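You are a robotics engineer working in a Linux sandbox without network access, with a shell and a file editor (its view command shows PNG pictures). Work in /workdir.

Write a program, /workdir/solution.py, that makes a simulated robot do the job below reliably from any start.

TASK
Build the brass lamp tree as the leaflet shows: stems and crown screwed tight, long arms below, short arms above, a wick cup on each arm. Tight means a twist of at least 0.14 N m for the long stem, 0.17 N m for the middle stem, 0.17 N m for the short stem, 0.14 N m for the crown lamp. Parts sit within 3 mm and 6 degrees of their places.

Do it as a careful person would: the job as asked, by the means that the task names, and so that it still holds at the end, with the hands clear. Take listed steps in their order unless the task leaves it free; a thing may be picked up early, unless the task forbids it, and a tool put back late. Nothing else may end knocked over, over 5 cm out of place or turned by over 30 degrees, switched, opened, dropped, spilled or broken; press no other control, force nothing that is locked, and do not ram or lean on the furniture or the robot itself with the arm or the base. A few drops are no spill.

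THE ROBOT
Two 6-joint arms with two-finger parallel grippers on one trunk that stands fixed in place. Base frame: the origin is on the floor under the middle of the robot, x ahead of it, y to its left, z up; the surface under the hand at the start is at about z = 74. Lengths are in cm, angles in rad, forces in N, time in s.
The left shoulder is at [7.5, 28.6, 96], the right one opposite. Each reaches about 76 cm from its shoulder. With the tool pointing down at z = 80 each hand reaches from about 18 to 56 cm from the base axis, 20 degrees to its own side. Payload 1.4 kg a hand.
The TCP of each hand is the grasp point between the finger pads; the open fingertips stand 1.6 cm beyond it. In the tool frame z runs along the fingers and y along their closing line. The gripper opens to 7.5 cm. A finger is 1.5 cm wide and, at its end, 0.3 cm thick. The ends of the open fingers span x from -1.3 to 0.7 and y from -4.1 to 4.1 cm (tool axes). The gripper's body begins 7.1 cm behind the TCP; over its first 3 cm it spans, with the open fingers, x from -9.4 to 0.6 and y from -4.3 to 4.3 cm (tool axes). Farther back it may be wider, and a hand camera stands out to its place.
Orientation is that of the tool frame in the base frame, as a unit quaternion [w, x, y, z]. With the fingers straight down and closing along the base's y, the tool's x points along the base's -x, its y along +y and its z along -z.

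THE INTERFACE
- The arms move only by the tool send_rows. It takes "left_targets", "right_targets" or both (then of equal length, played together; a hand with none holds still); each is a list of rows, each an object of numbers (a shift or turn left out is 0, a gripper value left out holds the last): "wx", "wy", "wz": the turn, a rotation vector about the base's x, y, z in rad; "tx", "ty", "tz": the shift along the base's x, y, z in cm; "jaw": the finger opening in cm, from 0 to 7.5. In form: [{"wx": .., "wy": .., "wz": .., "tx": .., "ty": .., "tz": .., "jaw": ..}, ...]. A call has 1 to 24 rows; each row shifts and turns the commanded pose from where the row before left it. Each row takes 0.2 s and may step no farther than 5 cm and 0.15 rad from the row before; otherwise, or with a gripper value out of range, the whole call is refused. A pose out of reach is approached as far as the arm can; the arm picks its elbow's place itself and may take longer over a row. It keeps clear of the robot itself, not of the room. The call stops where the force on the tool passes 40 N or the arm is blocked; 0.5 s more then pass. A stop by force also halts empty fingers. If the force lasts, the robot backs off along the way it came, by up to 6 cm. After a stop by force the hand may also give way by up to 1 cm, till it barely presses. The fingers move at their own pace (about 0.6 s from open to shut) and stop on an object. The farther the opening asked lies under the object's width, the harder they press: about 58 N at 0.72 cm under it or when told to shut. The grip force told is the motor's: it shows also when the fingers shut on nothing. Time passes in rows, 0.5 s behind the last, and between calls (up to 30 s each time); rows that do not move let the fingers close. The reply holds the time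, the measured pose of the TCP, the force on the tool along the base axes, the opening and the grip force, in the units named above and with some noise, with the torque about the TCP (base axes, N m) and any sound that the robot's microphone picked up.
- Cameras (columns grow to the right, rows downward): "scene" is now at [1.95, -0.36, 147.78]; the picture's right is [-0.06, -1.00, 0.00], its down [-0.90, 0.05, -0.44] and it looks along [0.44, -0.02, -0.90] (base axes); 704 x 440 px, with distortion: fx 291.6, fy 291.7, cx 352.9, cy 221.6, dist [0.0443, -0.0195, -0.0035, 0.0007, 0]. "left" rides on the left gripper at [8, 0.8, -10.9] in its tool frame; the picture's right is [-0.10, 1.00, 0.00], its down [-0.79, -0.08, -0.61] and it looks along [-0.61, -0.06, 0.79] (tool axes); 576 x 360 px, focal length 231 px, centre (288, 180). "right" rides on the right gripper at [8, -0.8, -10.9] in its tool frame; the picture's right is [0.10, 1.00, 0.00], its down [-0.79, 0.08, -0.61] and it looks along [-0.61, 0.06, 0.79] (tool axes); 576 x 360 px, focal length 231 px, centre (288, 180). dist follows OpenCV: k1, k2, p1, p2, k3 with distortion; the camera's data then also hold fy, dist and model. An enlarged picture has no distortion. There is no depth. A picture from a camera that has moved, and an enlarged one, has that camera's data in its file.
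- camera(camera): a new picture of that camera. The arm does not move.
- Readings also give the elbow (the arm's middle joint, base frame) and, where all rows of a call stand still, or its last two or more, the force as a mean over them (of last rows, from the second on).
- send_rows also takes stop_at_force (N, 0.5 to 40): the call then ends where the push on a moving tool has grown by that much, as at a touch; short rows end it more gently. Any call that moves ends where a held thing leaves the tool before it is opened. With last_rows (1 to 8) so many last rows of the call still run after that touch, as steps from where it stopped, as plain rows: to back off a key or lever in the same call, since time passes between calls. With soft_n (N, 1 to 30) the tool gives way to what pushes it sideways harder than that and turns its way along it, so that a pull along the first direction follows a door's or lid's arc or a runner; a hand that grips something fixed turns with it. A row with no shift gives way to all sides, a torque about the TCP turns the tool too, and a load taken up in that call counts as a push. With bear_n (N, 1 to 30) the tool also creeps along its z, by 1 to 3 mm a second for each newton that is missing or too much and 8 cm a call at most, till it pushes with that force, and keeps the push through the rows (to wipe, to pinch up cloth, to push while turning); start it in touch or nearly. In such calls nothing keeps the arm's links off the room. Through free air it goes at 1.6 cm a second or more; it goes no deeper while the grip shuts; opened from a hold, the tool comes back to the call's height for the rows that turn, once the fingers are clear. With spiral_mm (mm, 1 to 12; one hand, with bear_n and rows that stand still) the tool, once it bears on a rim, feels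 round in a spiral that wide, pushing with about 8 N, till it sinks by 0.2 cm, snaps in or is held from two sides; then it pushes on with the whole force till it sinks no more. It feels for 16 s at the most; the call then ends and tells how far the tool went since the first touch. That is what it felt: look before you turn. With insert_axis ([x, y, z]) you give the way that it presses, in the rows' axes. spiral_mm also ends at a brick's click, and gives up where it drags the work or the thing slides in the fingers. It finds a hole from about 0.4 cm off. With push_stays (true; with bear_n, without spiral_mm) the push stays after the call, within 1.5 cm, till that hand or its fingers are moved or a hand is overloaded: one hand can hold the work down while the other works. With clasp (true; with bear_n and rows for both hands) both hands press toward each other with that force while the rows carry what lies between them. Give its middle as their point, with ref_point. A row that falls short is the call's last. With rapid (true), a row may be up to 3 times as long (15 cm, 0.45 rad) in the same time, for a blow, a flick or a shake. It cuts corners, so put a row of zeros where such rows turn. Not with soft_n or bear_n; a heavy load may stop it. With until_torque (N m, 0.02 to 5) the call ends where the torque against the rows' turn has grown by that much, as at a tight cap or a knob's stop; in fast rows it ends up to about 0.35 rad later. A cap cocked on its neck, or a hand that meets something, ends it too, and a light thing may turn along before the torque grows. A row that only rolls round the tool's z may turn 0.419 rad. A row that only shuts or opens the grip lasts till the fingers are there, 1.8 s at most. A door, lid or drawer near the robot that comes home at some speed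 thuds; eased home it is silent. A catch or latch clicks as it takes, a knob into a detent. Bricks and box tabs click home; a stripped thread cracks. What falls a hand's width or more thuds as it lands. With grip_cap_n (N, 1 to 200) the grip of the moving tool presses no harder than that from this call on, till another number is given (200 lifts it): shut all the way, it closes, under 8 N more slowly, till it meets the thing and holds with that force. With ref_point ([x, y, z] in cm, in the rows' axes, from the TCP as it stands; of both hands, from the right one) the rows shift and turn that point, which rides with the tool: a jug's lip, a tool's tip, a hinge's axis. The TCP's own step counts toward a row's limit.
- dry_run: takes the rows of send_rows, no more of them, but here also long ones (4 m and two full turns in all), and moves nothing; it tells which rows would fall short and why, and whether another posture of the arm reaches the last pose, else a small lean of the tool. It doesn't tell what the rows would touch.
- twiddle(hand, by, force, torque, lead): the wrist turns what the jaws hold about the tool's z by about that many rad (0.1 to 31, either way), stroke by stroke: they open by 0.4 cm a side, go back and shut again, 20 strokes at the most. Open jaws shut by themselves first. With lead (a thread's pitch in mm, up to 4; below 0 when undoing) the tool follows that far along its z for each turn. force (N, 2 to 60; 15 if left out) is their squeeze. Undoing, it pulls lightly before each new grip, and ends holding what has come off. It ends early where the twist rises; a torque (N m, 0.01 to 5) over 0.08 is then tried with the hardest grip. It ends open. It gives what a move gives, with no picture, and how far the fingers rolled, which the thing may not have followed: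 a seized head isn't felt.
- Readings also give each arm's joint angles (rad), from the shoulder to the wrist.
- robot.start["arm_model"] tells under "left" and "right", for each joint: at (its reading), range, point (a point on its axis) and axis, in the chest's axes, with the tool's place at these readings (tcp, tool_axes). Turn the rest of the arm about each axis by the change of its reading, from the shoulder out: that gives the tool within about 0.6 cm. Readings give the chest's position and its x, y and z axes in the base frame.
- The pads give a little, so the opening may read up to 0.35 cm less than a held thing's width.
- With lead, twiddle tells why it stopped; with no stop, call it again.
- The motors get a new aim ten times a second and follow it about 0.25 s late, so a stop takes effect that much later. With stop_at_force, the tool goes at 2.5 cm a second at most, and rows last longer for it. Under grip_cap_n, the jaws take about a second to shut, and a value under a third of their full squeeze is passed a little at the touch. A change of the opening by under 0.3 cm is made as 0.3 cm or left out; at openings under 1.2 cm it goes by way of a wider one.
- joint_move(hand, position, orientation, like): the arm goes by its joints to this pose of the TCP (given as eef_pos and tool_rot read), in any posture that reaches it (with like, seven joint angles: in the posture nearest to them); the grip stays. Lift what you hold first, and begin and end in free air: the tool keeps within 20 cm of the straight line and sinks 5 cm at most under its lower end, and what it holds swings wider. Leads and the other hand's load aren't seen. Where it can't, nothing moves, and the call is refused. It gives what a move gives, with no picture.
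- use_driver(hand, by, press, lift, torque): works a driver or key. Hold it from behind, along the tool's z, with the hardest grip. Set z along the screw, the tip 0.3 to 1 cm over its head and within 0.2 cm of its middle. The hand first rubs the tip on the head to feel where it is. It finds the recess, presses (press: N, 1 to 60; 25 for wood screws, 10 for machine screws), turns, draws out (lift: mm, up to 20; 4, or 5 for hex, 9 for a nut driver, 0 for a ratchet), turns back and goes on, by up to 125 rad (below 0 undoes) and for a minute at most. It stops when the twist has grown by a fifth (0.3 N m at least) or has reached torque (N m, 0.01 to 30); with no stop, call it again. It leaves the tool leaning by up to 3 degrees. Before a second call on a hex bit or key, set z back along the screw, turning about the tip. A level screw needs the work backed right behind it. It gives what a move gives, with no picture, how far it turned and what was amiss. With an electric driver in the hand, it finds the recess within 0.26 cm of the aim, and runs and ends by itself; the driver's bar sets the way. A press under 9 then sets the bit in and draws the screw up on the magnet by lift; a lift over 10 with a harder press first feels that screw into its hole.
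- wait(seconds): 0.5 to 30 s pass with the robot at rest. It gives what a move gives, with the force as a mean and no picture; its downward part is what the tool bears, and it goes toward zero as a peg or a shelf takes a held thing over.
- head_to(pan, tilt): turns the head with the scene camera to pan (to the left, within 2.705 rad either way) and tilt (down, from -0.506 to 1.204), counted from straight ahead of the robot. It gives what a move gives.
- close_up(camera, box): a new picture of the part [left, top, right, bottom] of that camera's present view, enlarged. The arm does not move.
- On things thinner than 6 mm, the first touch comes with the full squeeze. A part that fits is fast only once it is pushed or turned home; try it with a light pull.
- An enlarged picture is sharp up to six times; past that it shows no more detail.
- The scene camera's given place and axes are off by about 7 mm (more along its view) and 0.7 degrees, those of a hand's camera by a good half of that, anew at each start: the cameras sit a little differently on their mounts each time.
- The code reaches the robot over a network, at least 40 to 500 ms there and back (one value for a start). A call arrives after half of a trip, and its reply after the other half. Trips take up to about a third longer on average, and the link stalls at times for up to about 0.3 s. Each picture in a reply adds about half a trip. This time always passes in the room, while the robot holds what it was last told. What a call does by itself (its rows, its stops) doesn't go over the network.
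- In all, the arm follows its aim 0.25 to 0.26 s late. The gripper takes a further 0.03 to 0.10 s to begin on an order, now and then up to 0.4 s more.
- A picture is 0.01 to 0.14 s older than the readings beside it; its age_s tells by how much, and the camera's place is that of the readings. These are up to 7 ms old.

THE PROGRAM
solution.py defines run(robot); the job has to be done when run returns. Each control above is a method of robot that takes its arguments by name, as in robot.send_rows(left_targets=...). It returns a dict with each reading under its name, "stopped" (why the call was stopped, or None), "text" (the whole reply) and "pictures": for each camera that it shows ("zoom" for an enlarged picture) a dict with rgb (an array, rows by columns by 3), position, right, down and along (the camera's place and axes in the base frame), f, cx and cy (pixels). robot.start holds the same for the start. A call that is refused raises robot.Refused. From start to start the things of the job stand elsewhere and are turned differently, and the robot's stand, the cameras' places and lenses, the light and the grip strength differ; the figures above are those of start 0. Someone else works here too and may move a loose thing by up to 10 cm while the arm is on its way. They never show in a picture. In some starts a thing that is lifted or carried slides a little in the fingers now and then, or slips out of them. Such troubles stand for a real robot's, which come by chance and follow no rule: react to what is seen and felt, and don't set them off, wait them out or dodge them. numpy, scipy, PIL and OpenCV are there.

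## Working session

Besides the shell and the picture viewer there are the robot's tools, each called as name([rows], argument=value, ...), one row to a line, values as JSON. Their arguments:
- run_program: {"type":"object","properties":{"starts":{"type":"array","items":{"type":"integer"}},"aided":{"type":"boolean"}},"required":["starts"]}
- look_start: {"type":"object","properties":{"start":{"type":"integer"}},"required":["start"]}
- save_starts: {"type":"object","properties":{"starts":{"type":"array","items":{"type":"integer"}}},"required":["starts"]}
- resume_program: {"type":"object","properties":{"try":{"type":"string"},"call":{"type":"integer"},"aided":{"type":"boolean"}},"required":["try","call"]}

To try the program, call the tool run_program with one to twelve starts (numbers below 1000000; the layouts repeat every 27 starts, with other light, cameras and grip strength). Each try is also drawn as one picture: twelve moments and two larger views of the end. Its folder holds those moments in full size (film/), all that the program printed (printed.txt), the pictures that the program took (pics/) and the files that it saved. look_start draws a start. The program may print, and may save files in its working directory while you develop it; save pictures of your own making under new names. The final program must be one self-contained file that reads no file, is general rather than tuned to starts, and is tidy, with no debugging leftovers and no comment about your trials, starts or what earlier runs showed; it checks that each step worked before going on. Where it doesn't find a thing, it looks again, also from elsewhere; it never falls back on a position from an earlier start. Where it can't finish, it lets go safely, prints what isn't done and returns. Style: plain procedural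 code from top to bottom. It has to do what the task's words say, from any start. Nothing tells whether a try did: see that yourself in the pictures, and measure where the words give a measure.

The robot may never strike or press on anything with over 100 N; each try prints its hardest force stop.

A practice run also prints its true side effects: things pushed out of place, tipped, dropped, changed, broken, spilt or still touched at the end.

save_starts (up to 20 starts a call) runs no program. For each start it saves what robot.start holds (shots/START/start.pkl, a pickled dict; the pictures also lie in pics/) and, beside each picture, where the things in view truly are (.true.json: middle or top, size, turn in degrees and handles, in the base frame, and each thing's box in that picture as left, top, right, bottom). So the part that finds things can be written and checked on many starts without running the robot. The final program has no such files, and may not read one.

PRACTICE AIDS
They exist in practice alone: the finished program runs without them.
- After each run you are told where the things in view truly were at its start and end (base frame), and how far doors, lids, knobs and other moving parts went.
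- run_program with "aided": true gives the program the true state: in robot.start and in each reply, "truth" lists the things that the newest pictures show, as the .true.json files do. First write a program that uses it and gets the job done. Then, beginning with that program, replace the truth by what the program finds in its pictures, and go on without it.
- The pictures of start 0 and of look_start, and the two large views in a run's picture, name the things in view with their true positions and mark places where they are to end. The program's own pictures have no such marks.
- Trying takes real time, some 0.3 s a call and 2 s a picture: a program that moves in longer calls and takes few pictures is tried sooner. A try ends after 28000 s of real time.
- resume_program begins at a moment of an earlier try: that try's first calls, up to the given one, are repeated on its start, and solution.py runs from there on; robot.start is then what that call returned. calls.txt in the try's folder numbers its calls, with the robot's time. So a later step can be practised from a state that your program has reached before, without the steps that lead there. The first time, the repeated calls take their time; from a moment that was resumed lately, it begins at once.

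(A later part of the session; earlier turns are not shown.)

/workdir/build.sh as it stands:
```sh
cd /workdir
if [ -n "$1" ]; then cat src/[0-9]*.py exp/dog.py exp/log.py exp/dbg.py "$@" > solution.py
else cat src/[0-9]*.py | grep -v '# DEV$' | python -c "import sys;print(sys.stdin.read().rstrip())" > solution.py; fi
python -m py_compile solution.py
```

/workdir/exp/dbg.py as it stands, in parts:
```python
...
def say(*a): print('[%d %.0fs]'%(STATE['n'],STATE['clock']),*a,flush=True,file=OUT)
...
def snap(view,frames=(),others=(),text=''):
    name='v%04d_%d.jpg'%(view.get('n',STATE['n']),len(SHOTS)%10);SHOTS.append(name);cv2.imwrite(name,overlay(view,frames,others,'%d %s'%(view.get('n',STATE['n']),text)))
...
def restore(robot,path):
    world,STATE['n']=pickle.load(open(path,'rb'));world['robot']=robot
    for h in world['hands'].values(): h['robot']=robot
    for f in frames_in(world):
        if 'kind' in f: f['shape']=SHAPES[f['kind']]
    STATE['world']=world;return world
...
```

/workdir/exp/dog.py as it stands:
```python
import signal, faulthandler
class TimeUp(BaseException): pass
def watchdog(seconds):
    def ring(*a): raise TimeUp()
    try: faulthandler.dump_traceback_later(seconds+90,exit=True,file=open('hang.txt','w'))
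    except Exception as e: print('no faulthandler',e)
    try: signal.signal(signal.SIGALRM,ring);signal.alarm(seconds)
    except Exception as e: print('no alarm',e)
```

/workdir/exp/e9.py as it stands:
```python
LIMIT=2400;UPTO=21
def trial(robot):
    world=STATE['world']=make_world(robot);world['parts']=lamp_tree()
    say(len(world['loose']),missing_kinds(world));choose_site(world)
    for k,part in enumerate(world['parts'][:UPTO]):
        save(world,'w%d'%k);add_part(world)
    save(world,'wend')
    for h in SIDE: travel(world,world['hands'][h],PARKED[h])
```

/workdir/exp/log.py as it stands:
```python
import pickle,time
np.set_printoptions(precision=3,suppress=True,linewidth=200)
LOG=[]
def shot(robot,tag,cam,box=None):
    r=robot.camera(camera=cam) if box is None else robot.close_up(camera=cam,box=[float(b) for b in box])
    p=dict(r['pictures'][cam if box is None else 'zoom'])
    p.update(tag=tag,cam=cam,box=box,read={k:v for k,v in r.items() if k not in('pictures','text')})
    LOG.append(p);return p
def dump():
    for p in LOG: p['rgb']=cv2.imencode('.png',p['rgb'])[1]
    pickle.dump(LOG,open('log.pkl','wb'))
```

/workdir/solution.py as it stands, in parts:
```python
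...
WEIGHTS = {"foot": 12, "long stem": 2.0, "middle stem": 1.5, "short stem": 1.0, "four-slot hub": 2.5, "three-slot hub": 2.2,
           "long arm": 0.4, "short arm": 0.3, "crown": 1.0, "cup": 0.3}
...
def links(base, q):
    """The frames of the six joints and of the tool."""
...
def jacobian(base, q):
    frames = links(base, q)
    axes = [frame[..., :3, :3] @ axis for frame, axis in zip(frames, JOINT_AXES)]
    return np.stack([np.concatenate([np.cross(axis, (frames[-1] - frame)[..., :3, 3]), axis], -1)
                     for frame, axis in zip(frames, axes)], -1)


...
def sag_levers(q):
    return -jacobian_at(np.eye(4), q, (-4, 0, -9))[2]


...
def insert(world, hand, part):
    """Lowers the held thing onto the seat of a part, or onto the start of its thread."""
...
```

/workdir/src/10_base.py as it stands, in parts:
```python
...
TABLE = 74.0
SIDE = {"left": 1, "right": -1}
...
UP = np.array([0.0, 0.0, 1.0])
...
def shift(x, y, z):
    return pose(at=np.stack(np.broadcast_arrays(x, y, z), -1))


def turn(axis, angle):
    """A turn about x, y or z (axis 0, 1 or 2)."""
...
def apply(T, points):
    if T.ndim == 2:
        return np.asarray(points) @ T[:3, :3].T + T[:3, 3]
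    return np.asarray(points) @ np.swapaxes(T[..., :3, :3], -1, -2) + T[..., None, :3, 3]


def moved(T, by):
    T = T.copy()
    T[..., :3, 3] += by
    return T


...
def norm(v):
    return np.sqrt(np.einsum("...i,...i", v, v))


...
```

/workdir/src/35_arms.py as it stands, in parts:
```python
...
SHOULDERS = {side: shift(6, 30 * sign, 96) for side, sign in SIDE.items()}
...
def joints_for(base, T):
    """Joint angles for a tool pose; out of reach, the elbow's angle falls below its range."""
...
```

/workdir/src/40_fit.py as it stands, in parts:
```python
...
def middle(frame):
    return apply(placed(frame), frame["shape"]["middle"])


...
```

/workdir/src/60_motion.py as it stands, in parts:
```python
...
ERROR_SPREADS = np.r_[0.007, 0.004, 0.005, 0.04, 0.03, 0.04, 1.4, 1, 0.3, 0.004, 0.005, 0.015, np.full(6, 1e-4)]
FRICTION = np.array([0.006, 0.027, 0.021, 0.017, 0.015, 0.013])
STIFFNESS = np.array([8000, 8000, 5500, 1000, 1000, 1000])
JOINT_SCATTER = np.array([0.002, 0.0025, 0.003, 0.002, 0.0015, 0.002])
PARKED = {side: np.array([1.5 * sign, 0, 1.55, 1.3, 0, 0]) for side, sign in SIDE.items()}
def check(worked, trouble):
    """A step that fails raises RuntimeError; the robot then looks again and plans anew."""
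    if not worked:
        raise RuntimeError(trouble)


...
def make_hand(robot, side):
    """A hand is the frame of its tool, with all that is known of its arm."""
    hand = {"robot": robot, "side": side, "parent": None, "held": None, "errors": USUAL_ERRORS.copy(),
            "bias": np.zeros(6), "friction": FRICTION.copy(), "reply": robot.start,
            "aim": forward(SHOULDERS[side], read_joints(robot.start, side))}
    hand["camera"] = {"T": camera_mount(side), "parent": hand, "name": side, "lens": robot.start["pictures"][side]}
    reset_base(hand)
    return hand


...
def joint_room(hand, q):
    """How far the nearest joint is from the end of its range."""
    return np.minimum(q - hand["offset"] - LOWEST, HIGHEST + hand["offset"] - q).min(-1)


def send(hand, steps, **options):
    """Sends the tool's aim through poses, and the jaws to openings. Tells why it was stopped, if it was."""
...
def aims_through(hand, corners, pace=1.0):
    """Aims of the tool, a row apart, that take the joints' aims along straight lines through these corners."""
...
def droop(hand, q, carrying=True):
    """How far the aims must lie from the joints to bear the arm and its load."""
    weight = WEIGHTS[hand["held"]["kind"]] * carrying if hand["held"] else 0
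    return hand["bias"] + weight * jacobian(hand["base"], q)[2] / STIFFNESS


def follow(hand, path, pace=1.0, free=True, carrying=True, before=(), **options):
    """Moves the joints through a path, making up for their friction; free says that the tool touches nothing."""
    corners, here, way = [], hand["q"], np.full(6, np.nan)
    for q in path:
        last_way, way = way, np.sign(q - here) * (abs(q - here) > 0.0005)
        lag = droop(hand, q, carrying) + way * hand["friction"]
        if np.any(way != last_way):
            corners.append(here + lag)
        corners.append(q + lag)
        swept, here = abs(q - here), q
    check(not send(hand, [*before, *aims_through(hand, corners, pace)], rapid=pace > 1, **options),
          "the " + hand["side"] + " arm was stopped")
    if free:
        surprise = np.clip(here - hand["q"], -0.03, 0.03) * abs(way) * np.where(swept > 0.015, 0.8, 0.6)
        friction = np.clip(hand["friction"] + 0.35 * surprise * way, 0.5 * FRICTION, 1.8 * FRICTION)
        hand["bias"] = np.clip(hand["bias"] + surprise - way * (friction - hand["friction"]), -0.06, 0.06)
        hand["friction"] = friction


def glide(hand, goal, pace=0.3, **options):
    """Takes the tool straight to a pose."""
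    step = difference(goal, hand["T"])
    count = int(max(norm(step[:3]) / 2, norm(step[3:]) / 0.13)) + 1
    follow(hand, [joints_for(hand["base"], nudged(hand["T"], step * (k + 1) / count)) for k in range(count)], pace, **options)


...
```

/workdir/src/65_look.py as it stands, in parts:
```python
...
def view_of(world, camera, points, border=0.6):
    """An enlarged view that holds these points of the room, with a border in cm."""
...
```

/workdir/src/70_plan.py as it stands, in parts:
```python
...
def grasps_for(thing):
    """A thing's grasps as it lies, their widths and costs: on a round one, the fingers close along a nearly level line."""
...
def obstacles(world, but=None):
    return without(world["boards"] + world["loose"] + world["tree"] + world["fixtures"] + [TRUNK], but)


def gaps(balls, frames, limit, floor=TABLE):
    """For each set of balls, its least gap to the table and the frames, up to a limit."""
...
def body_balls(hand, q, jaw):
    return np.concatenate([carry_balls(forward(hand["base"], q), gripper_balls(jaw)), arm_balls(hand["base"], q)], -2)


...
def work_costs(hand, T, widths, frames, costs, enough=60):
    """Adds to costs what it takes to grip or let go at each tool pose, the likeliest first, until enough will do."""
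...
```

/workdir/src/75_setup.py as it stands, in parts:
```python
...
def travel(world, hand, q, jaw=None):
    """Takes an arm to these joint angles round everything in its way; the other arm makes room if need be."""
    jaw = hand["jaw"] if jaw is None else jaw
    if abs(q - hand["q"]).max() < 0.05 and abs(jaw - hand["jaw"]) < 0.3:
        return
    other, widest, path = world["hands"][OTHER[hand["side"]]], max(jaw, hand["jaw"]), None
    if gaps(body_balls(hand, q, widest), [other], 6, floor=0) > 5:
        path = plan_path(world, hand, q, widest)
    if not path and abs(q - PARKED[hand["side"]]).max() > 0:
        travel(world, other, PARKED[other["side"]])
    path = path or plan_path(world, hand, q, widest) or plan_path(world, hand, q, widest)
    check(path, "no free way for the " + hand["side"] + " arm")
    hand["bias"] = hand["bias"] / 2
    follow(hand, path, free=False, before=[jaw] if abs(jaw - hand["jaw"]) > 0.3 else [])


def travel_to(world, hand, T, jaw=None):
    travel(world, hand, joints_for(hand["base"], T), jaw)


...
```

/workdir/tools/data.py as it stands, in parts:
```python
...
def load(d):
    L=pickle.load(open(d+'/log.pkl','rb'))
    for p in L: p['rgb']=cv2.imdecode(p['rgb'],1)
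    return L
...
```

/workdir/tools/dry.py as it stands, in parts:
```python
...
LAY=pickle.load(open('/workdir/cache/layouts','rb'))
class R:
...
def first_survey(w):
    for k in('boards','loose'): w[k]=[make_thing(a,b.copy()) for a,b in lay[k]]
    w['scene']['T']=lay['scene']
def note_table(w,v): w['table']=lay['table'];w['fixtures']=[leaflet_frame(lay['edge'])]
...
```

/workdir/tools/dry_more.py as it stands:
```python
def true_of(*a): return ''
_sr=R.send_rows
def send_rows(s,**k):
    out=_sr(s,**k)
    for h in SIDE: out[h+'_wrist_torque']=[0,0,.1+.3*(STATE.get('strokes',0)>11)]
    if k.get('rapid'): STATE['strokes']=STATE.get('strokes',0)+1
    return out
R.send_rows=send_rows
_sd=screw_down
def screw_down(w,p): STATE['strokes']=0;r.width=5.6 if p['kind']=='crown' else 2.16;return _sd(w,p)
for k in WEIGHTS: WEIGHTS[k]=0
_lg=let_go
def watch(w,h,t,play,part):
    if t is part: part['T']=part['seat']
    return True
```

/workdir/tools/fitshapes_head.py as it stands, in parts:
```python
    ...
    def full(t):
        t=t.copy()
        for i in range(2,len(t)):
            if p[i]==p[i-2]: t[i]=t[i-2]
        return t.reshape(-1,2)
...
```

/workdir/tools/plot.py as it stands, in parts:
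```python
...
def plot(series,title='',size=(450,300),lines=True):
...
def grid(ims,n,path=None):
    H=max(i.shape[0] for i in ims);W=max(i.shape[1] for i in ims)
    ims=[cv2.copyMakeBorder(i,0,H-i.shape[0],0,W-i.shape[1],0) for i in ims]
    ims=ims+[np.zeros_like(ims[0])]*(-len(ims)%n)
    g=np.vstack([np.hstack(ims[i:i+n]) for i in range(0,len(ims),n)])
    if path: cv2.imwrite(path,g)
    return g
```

```bash
cd /workdir && python - <<'E'
import pickle,numpy as np
np.set_printoptions(precision=1,suppress=True,linewidth=220,formatter={'float':lambda v:'%5.1f'%v})
M=pickle.load(open('runs/019_start14/moves.pkl','rb'))
for m in M:
    if 92<=m['n']<=110 or 190<=m['n']<=223 or 253<=m['n']<=261:
        print(m['n'],'want',1e3*(m['goal']-m['prev']),'got',1e3*(m['q']-m['prev']),'lag',1e3*m['lag'])
E
```

```text
93 want [-1663.6 687.2 599.0 -2585.0 -1375.6 1927.9] got [-1667.7 699.5 608.7 -2590.3 -1379.1 1911.4] lag [ -2.4  16.3   6.3 -11.9 -15.3  32.6]
94 want [-246.2 221.6 267.3 131.0 -327.3 -401.0] got [-244.8 229.8 276.7 147.3 -292.9 -384.6] lag [ -5.7   5.6  10.7  -0.4 -76.6 -27.3]
98 want [  0.0  42.7   0.0 -75.0 -28.5  10.1] got [  2.0  48.6   0.1 -70.7 -21.4   7.0] lag [  0.0  10.8  -3.4 -27.0 -56.6  16.7]
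99 want [  0.0   0.0   0.0 -10.7 -12.8   3.8] got [  0.3  -0.1  -0.2 -12.0  -4.9   2.7] lag [  1.7 -10.6  -3.0 -24.9 -63.3  16.5]
100 want [  0.0   0.0   0.0   2.0  -8.5   0.0] got [  0.9   0.5  -0.2   5.2  -0.6  -1.4] lag [  1.1 -11.3  -2.9  16.2 -68.1   4.3]
101 want [  0.0   0.0   0.0  -2.6  -9.9   4.2] got [  0.1  -0.9   0.3 -23.0  -3.8   1.3] lag [  1.9  -9.8  -3.5  -5.4 -71.0  19.0]
102 want [  0.0   0.0   0.0  20.6  -6.3   2.7] got [ -0.3   0.7  -0.5  15.4  -4.7   0.6] lag [  2.3 -11.5  -2.7  26.3 -70.2  20.0]
103 want [  0.0   0.0   0.0   5.5  -1.1   2.4] got [  0.7  -0.0   0.3  11.0  -3.8   3.4] lag [  1.3 -10.8  -3.4  19.8 -66.8  18.2]
104 want [  0.0   0.0   0.0  -5.6   1.3   0.0] got [ -0.3  -0.0   0.1  -5.5   0.7  -1.9] lag [  2.4 -10.7  -3.2 -13.6 -20.0   6.5]
108 want [  0.0  -6.3   0.0   0.0   1.9  -2.8] got [ -1.0 -12.6   0.3   0.1  -0.0  -6.9] lag [  3.0 -27.1  -3.5   4.1 -18.3  -5.3]
109 want [  0.0   4.9   0.0   0.0   4.2   2.8] got [  1.0   5.2  -0.1   2.0   1.6   4.8] lag [  1.1  12.6  -3.1   2.0 -16.4  17.2]
191 want [-1659.9 684.2 602.0 -2582.4 -1377.6 1925.1] got [-1662.4 689.5 610.6 -2575.4 -1385.8 1918.3] lag [ -4.1  23.4   8.1 -25.2  -9.7  22.3]
192 want [968.5 -297.6 1043.5 -1242.2 -64.7  59.0] got [978.0 -315.3 1038.1 -1192.3 -64.8  57.4] lag [ -2.4 -30.0   3.3 -103.1 -17.6  15.3]
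196 want [-20.9  32.5  84.6 -140.1  29.3 -12.9] got [-11.7  41.9  68.6 -131.2  26.0 -17.0] lag [-14.4  10.3  14.0 -65.3  17.9  -5.2]
197 want [ -7.5   6.1   0.0   2.5   0.0   5.9] got [ -3.0   1.1   4.0 -11.3   1.7  -0.5] lag [-17.0  17.1 -12.5  -9.2  -1.5  20.9]
198 want [  0.0   3.4   0.0   8.3  -9.3   7.6] got [  1.3   1.3  -0.5  -0.2  -3.5   8.1] lag [ -6.9  17.3  -8.1  -6.5 -22.8  17.8]
199 want [  0.0   0.0   0.0  10.2  -8.1   0.0] got [ -1.0  -2.9   0.6   0.3  -1.5   0.3] lag [ -4.6 -12.8  -9.2   0.0 -27.1   5.8]
200 want [  0.0   5.0   0.0   8.0  -5.0   0.0] got [  0.0   1.9  -0.1   0.2   0.3   0.0] lag [ -5.6  19.4  -8.5   3.9 -29.7   6.1]
201 want [  0.0   3.1   0.0   8.0  -5.3   0.0] got [  2.4   1.1  -0.3  -0.4  -1.7   1.5] lag [ -8.0  20.2  -8.3   9.2 -31.2   4.6]
202 want [  0.0   0.0   0.0   9.9  -8.0   0.0] got [  0.8  -2.2  -0.4   1.8  -1.0   0.5] lag [ -6.4 -11.5  -8.3  14.0 -36.9   5.6]
206 want [-50.9  70.6 -125.9 143.3  75.7 -34.2] got [-49.9  83.3 -119.6 133.3  73.5 -31.3] lag [-16.3   6.9 -33.9  24.4  15.8  -8.5]
207 want [  0.0 -10.9   0.0  -3.5   2.8  -5.6] got [  1.6 -30.3  -3.6   2.5   1.4  -5.5] lag [ -7.8 -30.8  -7.7 -44.3  17.0  -8.1]
208 want [  0.0  19.5   0.0   0.0  -1.4   0.0] got [ -0.7  28.7  -0.1   3.6 -18.8   2.0] lag [ -5.4   3.3 -11.3 -15.2 -13.8   2.8]
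209 want [  0.0  -7.6   0.0  -4.7  18.1   0.0] got [  2.5 -22.4   0.1  -1.6  10.3   0.2] lag [ -8.7 -26.0 -11.4 -44.8  27.3   4.6]
210 want [  0.0  14.8   0.0  -3.2   3.5   0.0] got [  0.7  15.3   0.1   0.1   9.1  -0.5] lag [ -6.8   7.3 -11.5 -47.1  20.1   5.2]
211 want [  0.0   0.0   0.0  -3.7  -6.6   0.0] got [ -1.3   0.2   0.1   0.1 -16.0   0.0] lag [ -4.8 -12.5 -11.5 -49.5 -10.6   4.7]
212 want [  0.0   0.0   0.0  -4.1  11.7   0.0] got [  1.1   0.4   0.0  -0.3  11.0   0.1] lag [ -7.2 -12.6 -11.4 -51.7  24.7   4.7]
216 want [  0.0  -3.3   0.0  -4.5   9.7  -8.3] got [  0.1  -6.5  -0.4   0.1  13.8  -9.2] lag [ -6.3 -28.8 -10.9 -54.8  20.4  -7.2]
217 want [  0.0   3.5   0.0  -4.1  -4.0   0.0] got [ -0.8  10.1  -0.1  -0.3  -7.4   0.4] lag [ -5.4   1.5 -11.3 -56.8 -11.4   4.7]
218 want [  0.0  -6.6   0.0  -3.7   4.6   0.0] got [  0.3  -4.3   0.3  -1.7   7.5  -1.3] lag [ -6.5 -33.6 -11.6 -57.2  19.9   6.4]
219 want [  0.0   0.0   0.0  -3.5  -3.1   0.0] got [  0.5  -1.0   0.4  -2.0 -11.0   0.2] lag [ -6.7 -13.5 -11.7 -57.8  -5.3   4.9]
220 want [  0.0  -3.2   0.0   0.0   7.0   0.0] got [  1.0  -2.4  -0.4   2.0   6.4   1.0] lag [ -7.1 -33.5 -11.0 -28.8  23.1   4.1]
221 want [  0.0   0.0   0.0  -2.1  -1.2   0.0] got [ -1.9   0.2  -0.1  -3.1  -2.4  -1.2] lag [ -4.3 -15.0 -11.2 -56.3  -7.3   6.2]
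222 want [  0.0   2.0   0.0   0.0   4.7   0.0] got [  0.0   3.8   0.3   0.0   9.4   1.4] lag [ -6.2   1.8 -11.6 -26.4  18.3   3.7]
223 want [  0.0  31.8   0.0   0.0   0.0   0.0] got [ -0.2  31.7  -0.1  -5.9  -4.8  -0.1] lag [ -6.0   2.6 -10.8 -18.8  10.9   5.2]
254 want [ 16.5  11.5  20.7 -47.2   3.8  20.1] got [ 14.8   7.1  26.4 -53.5   4.8  16.3] lag [ 11.1  17.7  22.4 -32.2  15.7  31.4]
255 want [  3.3   4.7   0.0  -3.4   0.0   6.7] got [  0.6   0.0  -0.4 -17.4   1.1  10.6] lag [ 13.5  20.7   2.0 -19.6   1.1  26.7]
256 want [  2.2   4.9   0.0  14.6   0.0  -4.6] got [  2.9   0.1  -0.2  31.5   0.1  -7.0] lag [ 11.7  23.4   1.8   9.3   2.1  -4.7]
257 want [  0.0   4.8   0.0 -16.2  -1.9   0.0] got [ -1.5   9.1  -0.3 -21.1  -1.8   1.4] lag [  2.8  17.3   2.0 -23.4 -11.9  10.1]
258 want [  0.0  -3.8   0.0   5.1   2.7   0.0] got [ -1.5  -1.2   0.1  20.3   2.2  -1.2] lag [  2.9 -19.7   1.6   2.2  16.6  12.7]
259 want [  2.1  -2.8   0.0 -15.1   0.0   0.0] got [  2.9  -0.6   0.6 -26.9   0.0   1.1] lag [ 11.2 -20.6   1.1 -15.2   2.3  10.4]
260 want [  0.0  -2.7   0.0  10.9  -2.1   0.0] got [ -3.2   0.3  -0.5  15.2  -1.7  -1.0] lag [  4.2 -22.9   2.2   6.7 -12.2  12.5]
261 want [  3.0  -2.6   0.0  -3.5   0.0   0.0] got [  3.2  -0.7   0.3  -3.4   1.3   0.7] lag [ 11.3 -23.6   1.3 -18.7   0.9  10.8]
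```

```bash
cd /workdir && cat > tools/lagfit.py <<'E'
import pickle,glob,sys
exec(open('/workdir/solution.py').read().split('import signal')[0]);sys.path.insert(0,'/workdir/tools');from plot import plot,grid
np.set_printoptions(precision=2,suppress=True,linewidth=220)
rows=[]
for r,f in enumerate(sorted(sum([glob.glob('/workdir/runs/%s*/moves.pkl'%a) for a in sys.argv[1:]],[]))):
    for m in pickle.load(open(f,'rb')):
        if not m['free']: continue
        want,got=m['goal']-m['prev'],m['q']-m['prev']
        W=WEIGHTS[m['held']] if m['held'] else 0
        lev=sag_levers(m['q']);fr=links(np.eye(4),m['q'])
        elbow=(fr[2]-fr[1])[:2,3]@fr[0][:2,0];wr=(fr[3]-fr[2])[:2,3]@fr[0][:2,0]
        for j in range(6):
            if 0.003<abs(got[j]) and abs(want[j])<0.09 and want[j]*got[j]>0 and abs(want[j])>.0006:
                rows.append((2*r+(m['side']=='left'),j,np.sign(want[j]),m['lag'][j]*1e3,lev[j],-W*jacobian(np.eye(4),m['q'])[2,j],elbow,wr,abs(got[j])*1e3))
D=np.array(rows);ims=[]
for j in range(6):
    d=D[D[:,1]==j];s=d[:,2];y=d[:,3]
    A=np.c_[np.ones(len(d)),s,d[:,4],s*abs(d[:,4]),d[:,5],s*abs(d[:,5])]
    w=np.ones(len(d))
    for _ in range(8):
        c=np.linalg.lstsq(A*w[:,None],y*w,rcond=1e-6)[0];e=y-A@c;w=1/np.sqrt(1+(e/5)**2)
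    print(j,len(d),'bias,fric,bias/lev,fric/lev,bias/load,fric/load',c,'mad %.1f'%np.median(abs(e)),'by run',np.array([np.median(e[d[:,0]==r]) for r in np.unique(d[:,0])]).round(0),np.array([np.median((e*s)[d[:,0]==r]) for r in np.unique(d[:,0])]).round(0))
    ims.append(plot([(d[s==k,4]+1e-3*np.random.randn((s==k).sum()),(y-A[:,4:]@c[4:])[s==k]) for k in(1,-1)],'j%d'%j,lines=False))
grid(ims,3,'/workdir/pics/m.png')
E
python tools/lagfit.py 019
```

```text
0 47 bias,fric,bias/lev,fric/lev,bias/load,fric/load [0.07 7.94 0.   0.   0.   0.  ] mad 2.4 by run [-2.  1. -0.  0.  0.  1.] [ 2.  1. -1. -0. -1. -1.]
1 86 bias,fric,bias/lev,fric/lev,bias/load,fric/load [ 2.43  4.18 -0.17  0.52 -0.14  0.02] mad 2.2 by run [-0.  0.  2. -1. -0.  1.] [ 1. -0.  0. -1.  1.  1.]
2 63 bias,fric,bias/lev,fric/lev,bias/load,fric/load [-4.1   4.76  0.03  0.55 -0.14  0.03] mad 3.9 by run [ 4. -0. -6.  1.  0. -0.] [ 0.  1. -2.  1.  0. -0.]
3 115 bias,fric,bias/lev,fric/lev,bias/load,fric/load [-0.83 17.77  0.    0.04 -1.06  0.01] mad 3.7 by run [-1. -1.  4.  1. -1.  3.] [ 2. -0. -0. -1. -2.  4.]
4 76 bias,fric,bias/lev,fric/lev,bias/load,fric/load [-0.33 13.98 -0.55  0.75 -1.17  0.2 ] mad 2.4 by run [-2.  0.  1.  5. -1.  0.] [-1.  0. -2. -5. -1. -0.]
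5 59 bias,fric,bias/lev,fric/lev,bias/load,fric/load [   3.48   13.22 -206.41  136.39    5.8   -12.18] mad 3.0 by run [-7.  1. -1. -9.  0. -1.] [ 5.  0. -0. -9. -0.  2.]
```

View /workdir/pics/m.png

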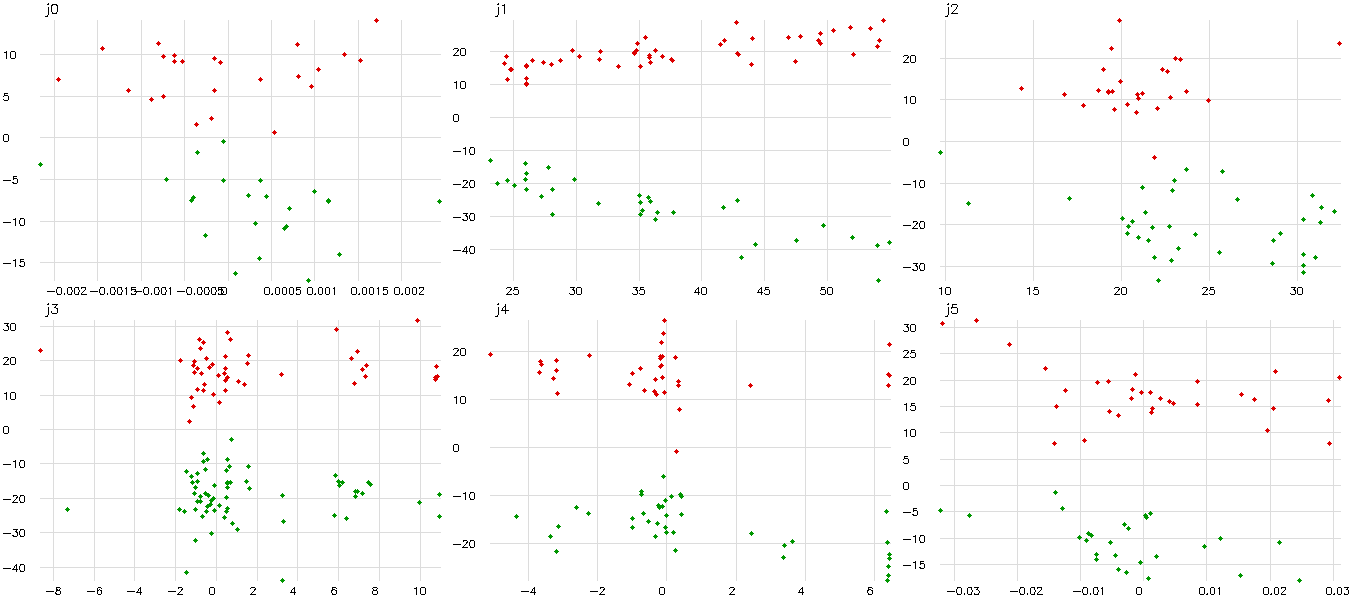

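```bash
cd /workdir && python - <<'E'
import sys;sys.path.insert(0,'tools');from ed import *
sub('''FRICTION = np.array([0.006, 0.027, 0.021, 0.017, 0.015, 0.013])
STIFFNESS = np.array([8000, 8000, 5500, 1000, 1000, 1000])''','''FRICTION = np.array([0.0075, 0.0045, 0.005, 0.017, 0.014, 0.0135])
FRICTION_BY_LEVER = np.array([0, 5.2e-4, 5.5e-4, 2e-4, 6e-4, 0])
USUAL_BIAS = np.array([0, -0.003, -0.0035, -0.001, 0, 0.003])
STIFFNESS = np.array([7000, 7000, 7000, 950, 900, 1000])''')
sub('''"bias": np.zeros(6), "friction": FRICTION.copy(),''','''"bias": np.zeros(6), "friction": np.zeros(6),''')
sub('''return hand["bias"] + weight''','''return USUAL_BIAS + hand["bias"] + weight''')
fn('follow','''
def follow(hand, path, pace=1.0, free=True, carrying=True, before=(), **options):
    """Moves the joints through a path, making up for their friction; free says that the tool touches nothing."""
    corners, here, way = [], hand["q"], np.full(6, np.nan)
    for q in path:
        last_way, way = way, np.sign(q - here) * (abs(q - here) > 0.0005)
        lag = droop(hand, q, carrying) + way * (FRICTION + FRICTION_BY_LEVER * abs(sag_levers(q)) + hand["friction"])
        if np.any(way != last_way):
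            corners.append(here + lag)
        corners.append(q + lag)
        last, here = here, q
    aims = aims_through(hand, corners, pace)
    stopped = send(hand, [*before, *aims] + aims[-1:] * (1 + (abs(here - last).max() > 0.05)), rapid=pace > 1, **options)
    check(not stopped, "the " + hand["side"] + " arm was stopped: " + str(stopped))
    if free:
        surprise = np.clip(here - hand["q"], -0.03, 0.03) * abs(way) * 0.8
        surprise += 0.003 * way * (way * (hand["q"] - last) < np.minimum(0.0015, 0.4 * abs(here - last)))
        friction = np.clip(hand["friction"] + 0.3 * surprise * way, -0.006, 0.012)
        hand["bias"] = np.clip(hand["bias"] + surprise - way * (friction - hand["friction"]), -0.06, 0.06)
        hand["friction"] = friction
''')
sub('''    hand["bias"] = hand["bias"] / 2
''','''    hand.update(bias=hand["bias"] / 3, friction=hand["friction"] / 2)
''')
E
bash build.sh exp/e9.py; cat > /tmp/far.py <<'E'
import sys;sys.argv=sys.argv[:1];exec(open('/workdir/tools/dry.py').read())
for n in sorted(LAY):
    lay=LAY[n];r=R();w={"robot": r, "hands": {side: make_hand(r, side) for side in SIDE},"boards": [], "loose": [], "tree": [], "fixtures": [],'scene':{}};first_survey(w);note_table(w,0);out=[]
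    for t in w['loose']:
        D=min(norm(middle(t)[:2]-b[:2,3]) for b in SHOULDERS.values())
        g,wd,c=grasps_for(t);cs=[work_costs(h,t['T']@g,wd,obstacles(w,t),c) for h in w['hands'].values()];best=min(c.min() for c in cs)
        if D>64 or best>0.95: out.append('%s D%.0f up%.0f c%.1f n%d'%(t['kind'],D,t['T'][2,2],best,sum(np.isfinite(c).sum() for c in cs)))
    print(n,'edge %.0f'%lay['table'][:,0].min(),'; '.join(out))
E
python /tmp/far.py
```

```text
0 edge 27 long arm D64 up1 c0.2 n17; short arm D65 up1 c0.9 n1
1 edge 27 long arm D65 up1 c0.6 n18; cup D68 up1 c0.3 n3
2 edge 26 cup D68 up1 c0.1 n10; long arm D67 up1 cinf n0
3 edge 18 
4 edge 27 
5 edge 21 
6 edge 20 
7 edge 32 crown D69 up1 c0.2 n2; long stem D64 up-0 c0.1 n28; short arm D64 up1 c0.6 n11; long arm D68 up1 c0.6 n10; long arm D68 up1 cinf n0
8 edge 27 long arm D65 up1 c0.6 n10
9 edge 18 cup D67 up1 c0.1 n14; short stem D61 up0 cinf n0; long arm D64 up1 c0.1 n33; short arm D64 up1 c0.1 n51
10 edge 22 cup D64 up1 c0.1 n15
11 edge 21 
12 edge 32 middle stem D67 up-0 cinf n0; cup D69 up1 c0.3 n1; long arm D73 up1 cinf n0; long arm D68 up1 c0.2 n7
13 edge 27 cup D65 up1 c0.1 n28; long arm D66 up1 c0.6 n8; cup D73 up1 cinf n0
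14 edge 25 cup D70 up1 cinf n0
15 edge 18 
16 edge 27 cup D69 up1 c0.2 n4
17 edge 26 cup D65 up1 c0.1 n18; long arm D67 up1 c1.0 n1
18 edge 31 short arm D70 up1 cinf n0; short arm D65 up1 c0.1 n15
19 edge 22 
20 edge 18 
21 edge 27 four-slot hub D67 up1 c0.2 n10; long arm D64 up1 c0.6 n19; long arm D66 up1 c0.5 n1
22 edge 26 four-slot hub D66 up1 c0.3 n5; long arm D65 up1 c0.1 n82
23 edge 26 three-slot hub D66 up1 c0.4 n3; cup D65 up1 c0.1 n23; cup D71 up1 cinf n0
24 edge 20 
25 edge 18 
```

```bash
cd /workdir && cat > exp/e10.py <<'E'
LIMIT=400
def trial(robot):
    world=restore(robot,'/workdir/runs/019_start14/w0.pkl')
    for side in SIDE:
      hand=world['hands'][side];hand['friction']=np.zeros(6);hand['bias']=np.zeros(6)
      for lean,roll in ((58,0),(70,0),(64,.4),(64,-.4))[:4 if side=='left' else 1]:
        az=np.arange(-1,1,.05);best=None
        for D in (56,60,64,68):
            T=shift(*hand['base'][:2,3],TABLE+1.6)@turn(2,az)@shift(D,0,0)@turn(1,np.pi-np.radians(lean))@turn(2,roll)
            q=joints_for(hand['base'],T);g=gaps(body_balls(hand,q,1),obstacles(world),5,floor=0)
            edge=np.array([cv2.pointPolygonTest(world["table"], t[:2,3].tolist(), True) for t in T])
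            g=np.where((joint_room(hand,q)>.05)&(edge>8),g,-9)
            if best is None or g.max()>best[0]: best=(g.max(),T[np.argmax(g)])
        T=best[1];low=lambda T:apply(T,(8.2,0,-11.7))[2]-TABLE
        T=moved(T,(4.5-low(T))*UP);travel_to(world,hand,T,1.5)
        for k in range(6):
            glide(hand,moved(T,-(1+.6*k)*UP),.15,free=False)
            say(side,lean,roll,'gap %.1f want %.2f cam %.2f tip %.2f lean %.0f'%(best[0],3.5-.6*k,low(hand['T']),apply(hand['T'],(.6,0,1.5))[2]-TABLE,np.degrees(np.arccos(-hand['T'][2,2]))),hand['reply'][side+'_contact_force'])
        snap(view_of(world,world['scene'],apply(hand['T'],[(8,0,-12),(0,0,2),(-9,0,-8)]),3))
        glide(hand,T)
      travel(world,hand,PARKED[side])
E
bash build.sh exp/e10.py
```

```text
(no output)
```

resume_program(try="019_start14", call=42)

```text
start 14: the program ran to its end; ended at 171 s after 47 calls; force stops 0; side effects: none; picture: runs/020_start14/film.png
truly, at the start (base frame, cm): lamp foot middle [50.6, 3.4, 76.4], turned 80.0 degrees; four-slot hub middle [37.9, 21.8, 74.9], turned -106.0 degrees; long lamp arm middle [54.5, -10.5, 76.2], turned 152.0 degrees; wick cup middle [38.4, 14.1, 75.4], turned 37.0 degrees; long lamp arm middle [63.7, 1.6, 75.4], turned -128.0 degrees; wick cup middle [38.5, -11.9, 75.4], turned -110.0 degrees; long lamp arm middle [63.6, -6.4, 75.4], turned -29.0 degrees; wick cup middle [41.2, -33.8, 75.4], turned -157.0 degrees; long lamp arm middle [36.6, -22.3, 75.4], turned 85.0 degrees; wick cup middle [77.6, -30.4, 75.4], turned -145.0 degrees; three-slot hub middle [47.2, 30.5, 74.9], turned 4.0 degrees; short lamp arm middle [65.0, -20.8, 75.2], turned -51.0 degrees; wick cup middle [51.5, 17.2, 75.4], turned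 -128.0 degrees; short lamp arm middle [48.5, -38.5, 75.2], turned -56.0 degrees; wick cup middle [48.3, -30.9, 75.4], turned 102.0 degrees; short lamp arm middle [57.0, -32.8, 76.0], turned -132.0 degrees
truly, at the end (base frame, cm): lamp foot middle [50.6, 3.4, 76.4], turned 80.0 degrees; four-slot hub middle [37.9, 21.8, 74.9], turned -106.0 degrees; long lamp arm middle [54.5, -10.5, 76.2], turned 152.0 degrees; wick cup middle [38.4, 14.1, 75.4], turned 37.0 degrees; long lamp arm middle [63.7, 1.6, 75.4], turned -128.0 degrees; wick cup middle [38.5, -11.9, 75.4], turned -110.0 degrees; long lamp arm middle [63.6, -6.4, 75.4], turned -29.0 degrees; wick cup middle [41.2, -33.8, 75.4], turned -157.0 degrees; long lamp arm middle [36.6, -22.3, 75.4], turned 85.0 degrees; wick cup middle [77.6, -30.4, 75.4], turned -145.0 degrees; three-slot hub middle [47.2, 30.5, 74.9], turned 4.0 degrees; short lamp arm middle [65.0, -20.8, 75.2], turned -51.0 degrees; wick cup middle [51.5, 17.2, 75.4], turned -128.0 degrees; short lamp arm middle [48.5, -38.5, 75.2], turned -56.0 degrees; wick cup middle [48.3, -30.9, 75.4], turned 102.0 degrees; short lamp arm middle [57.0, -32.8, 76.0], turned -132.0 degrees
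```

```bash
cd /workdir && cat runs/020*/log.txt | cut -c1-200
```

```text
[44 80s] left 58 0 gap 5.0 want 3.50 cam 3.53 tip 2.96 lean 58 [-5.6, -2.3, 3.5]
[45 81s] left 58 0 gap 5.0 want 2.90 cam 2.84 tip 2.21 lean 58 [-3.0, -0.9, 3.1]
[46 83s] left 58 0 gap 5.0 want 2.30 cam 2.29 tip 1.69 lean 58 [-4.8, -4.0, 2.7]
[47 84s] left 58 0 gap 5.0 want 1.70 cam 1.80 tip 1.19 lean 58 [-5.1, -2.0, 3.6]
[48 86s] left 58 0 gap 5.0 want 1.10 cam 1.22 tip 0.55 lean 58 [0.8, 0.5, 5.8]
[49 88s] left 58 0 gap 5.0 want 0.50 cam 1.20 tip 0.51 lean 57 [-9.1, -3.8, 9.9]
[53 95s] left 70 0 gap 5.0 want 3.50 cam 3.48 tip 6.10 lean 70 [-5.8, -2.5, 3.9]
[54 97s] left 70 0 gap 5.0 want 2.90 cam 2.96 tip 5.53 lean 70 [-3.9, -3.1, 4.1]
[55 99s] left 70 0 gap 5.0 want 2.30 cam 2.16 tip 4.69 lean 70 [1.7, 0.9, 3.0]
[56 101s] left 70 0 gap 5.0 want 1.70 cam 1.62 tip 4.24 lean 70 [-4.0, -2.6, 4.5]
[57 102s] left 70 0 gap 5.0 want 1.10 cam 1.51 tip 4.19 lean 70 [-5.6, -2.8, 6.2]
[58 104s] left 70 0 gap 5.0 want 0.50 cam 1.45 tip 4.13 lean 70 [-8.4, -5.2, 13.4]
[62 112s] left 64 0.4 gap 5.0 want 3.50 cam 3.50 tip 3.92 lean 64 [-4.5, -2.0, 3.5]
[63 114s] left 64 0.4 gap 5.0 want 2.90 cam 2.88 tip 3.25 lean 64 [0.3, 1.1, 2.8]
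[64 115s] left 64 0.4 gap 5.0 want 2.30 cam 2.26 tip 2.73 lean 64 [-5.1, -2.4, 3.7]
[65 117s] left 64 0.4 gap 5.0 want 1.70 cam 1.74 tip 2.23 lean 64 [-4.8, -1.6, 4.9]
[66 119s] left 64 0.4 gap 5.0 want 1.10 cam 1.20 tip 1.72 lean 64 [-5.4, -2.6, 3.2]
[67 121s] left 64 0.4 gap 5.0 want 0.50 cam 1.17 tip 1.73 lean 64 [-7.0, -1.9, 6.9]
[71 129s] left 64 -0.4 gap 5.0 want 3.50 cam 3.54 tip 4.04 lean 64 [-6.1, -3.1, 2.9]
[72 131s] left 64 -0.4 gap 5.0 want 2.90 cam 2.90 tip 3.39 lean 64 [-4.5, -2.4, 3.8]
[73 132s] left 64 -0.4 gap 5.0 want 2.30 cam 2.27 tip 2.75 lean 64 [-4.5, -4.5, 4.4]
[74 134s] left 64 -0.4 gap 5.0 want 1.70 cam 1.77 tip 2.35 lean 64 [-5.1, -2.6, 3.9]
[75 136s] left 64 -0.4 gap 5.0 want 1.10 cam 1.63 tip 2.24 lean 64 [-0.2, 0.3, 6.9]
[76 138s] left 64 -0.4 gap 5.0 want 0.50 cam 1.59 tip 2.23 lean 65 [-10.2, -5.7, 12.8]
[81 153s] right 58 0 gap 5.0 want 3.50 cam 3.48 tip 2.96 lean 58 [-12.1, 3.5, 4.2]
[82 154s] right 58 0 gap 5.0 want 2.90 cam 3.04 tip 2.68 lean 59 [-12.5, 3.0, 2.4]
[83 157s] right 58 0 gap 5.0 want 2.30 cam 1.92 tip 1.32 lean 58 [0.1, 0.3, 3.1]
[84 159s] right 58 0 gap 5.0 want 1.70 cam 1.86 tip 1.44 lean 58 [-9.9, 2.4, 3.3]
[85 161s] right 58 0 gap 5.0 want 1.10 cam 1.60 tip 1.23 lean 59 [-2.0, 2.9, 5.3]
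[86 163s] right 58 0 gap 5.0 want 0.50 cam 1.61 tip 1.34 lean 59 [-14.0, 4.0, 8.4]
[89 171s] cpu 1
```

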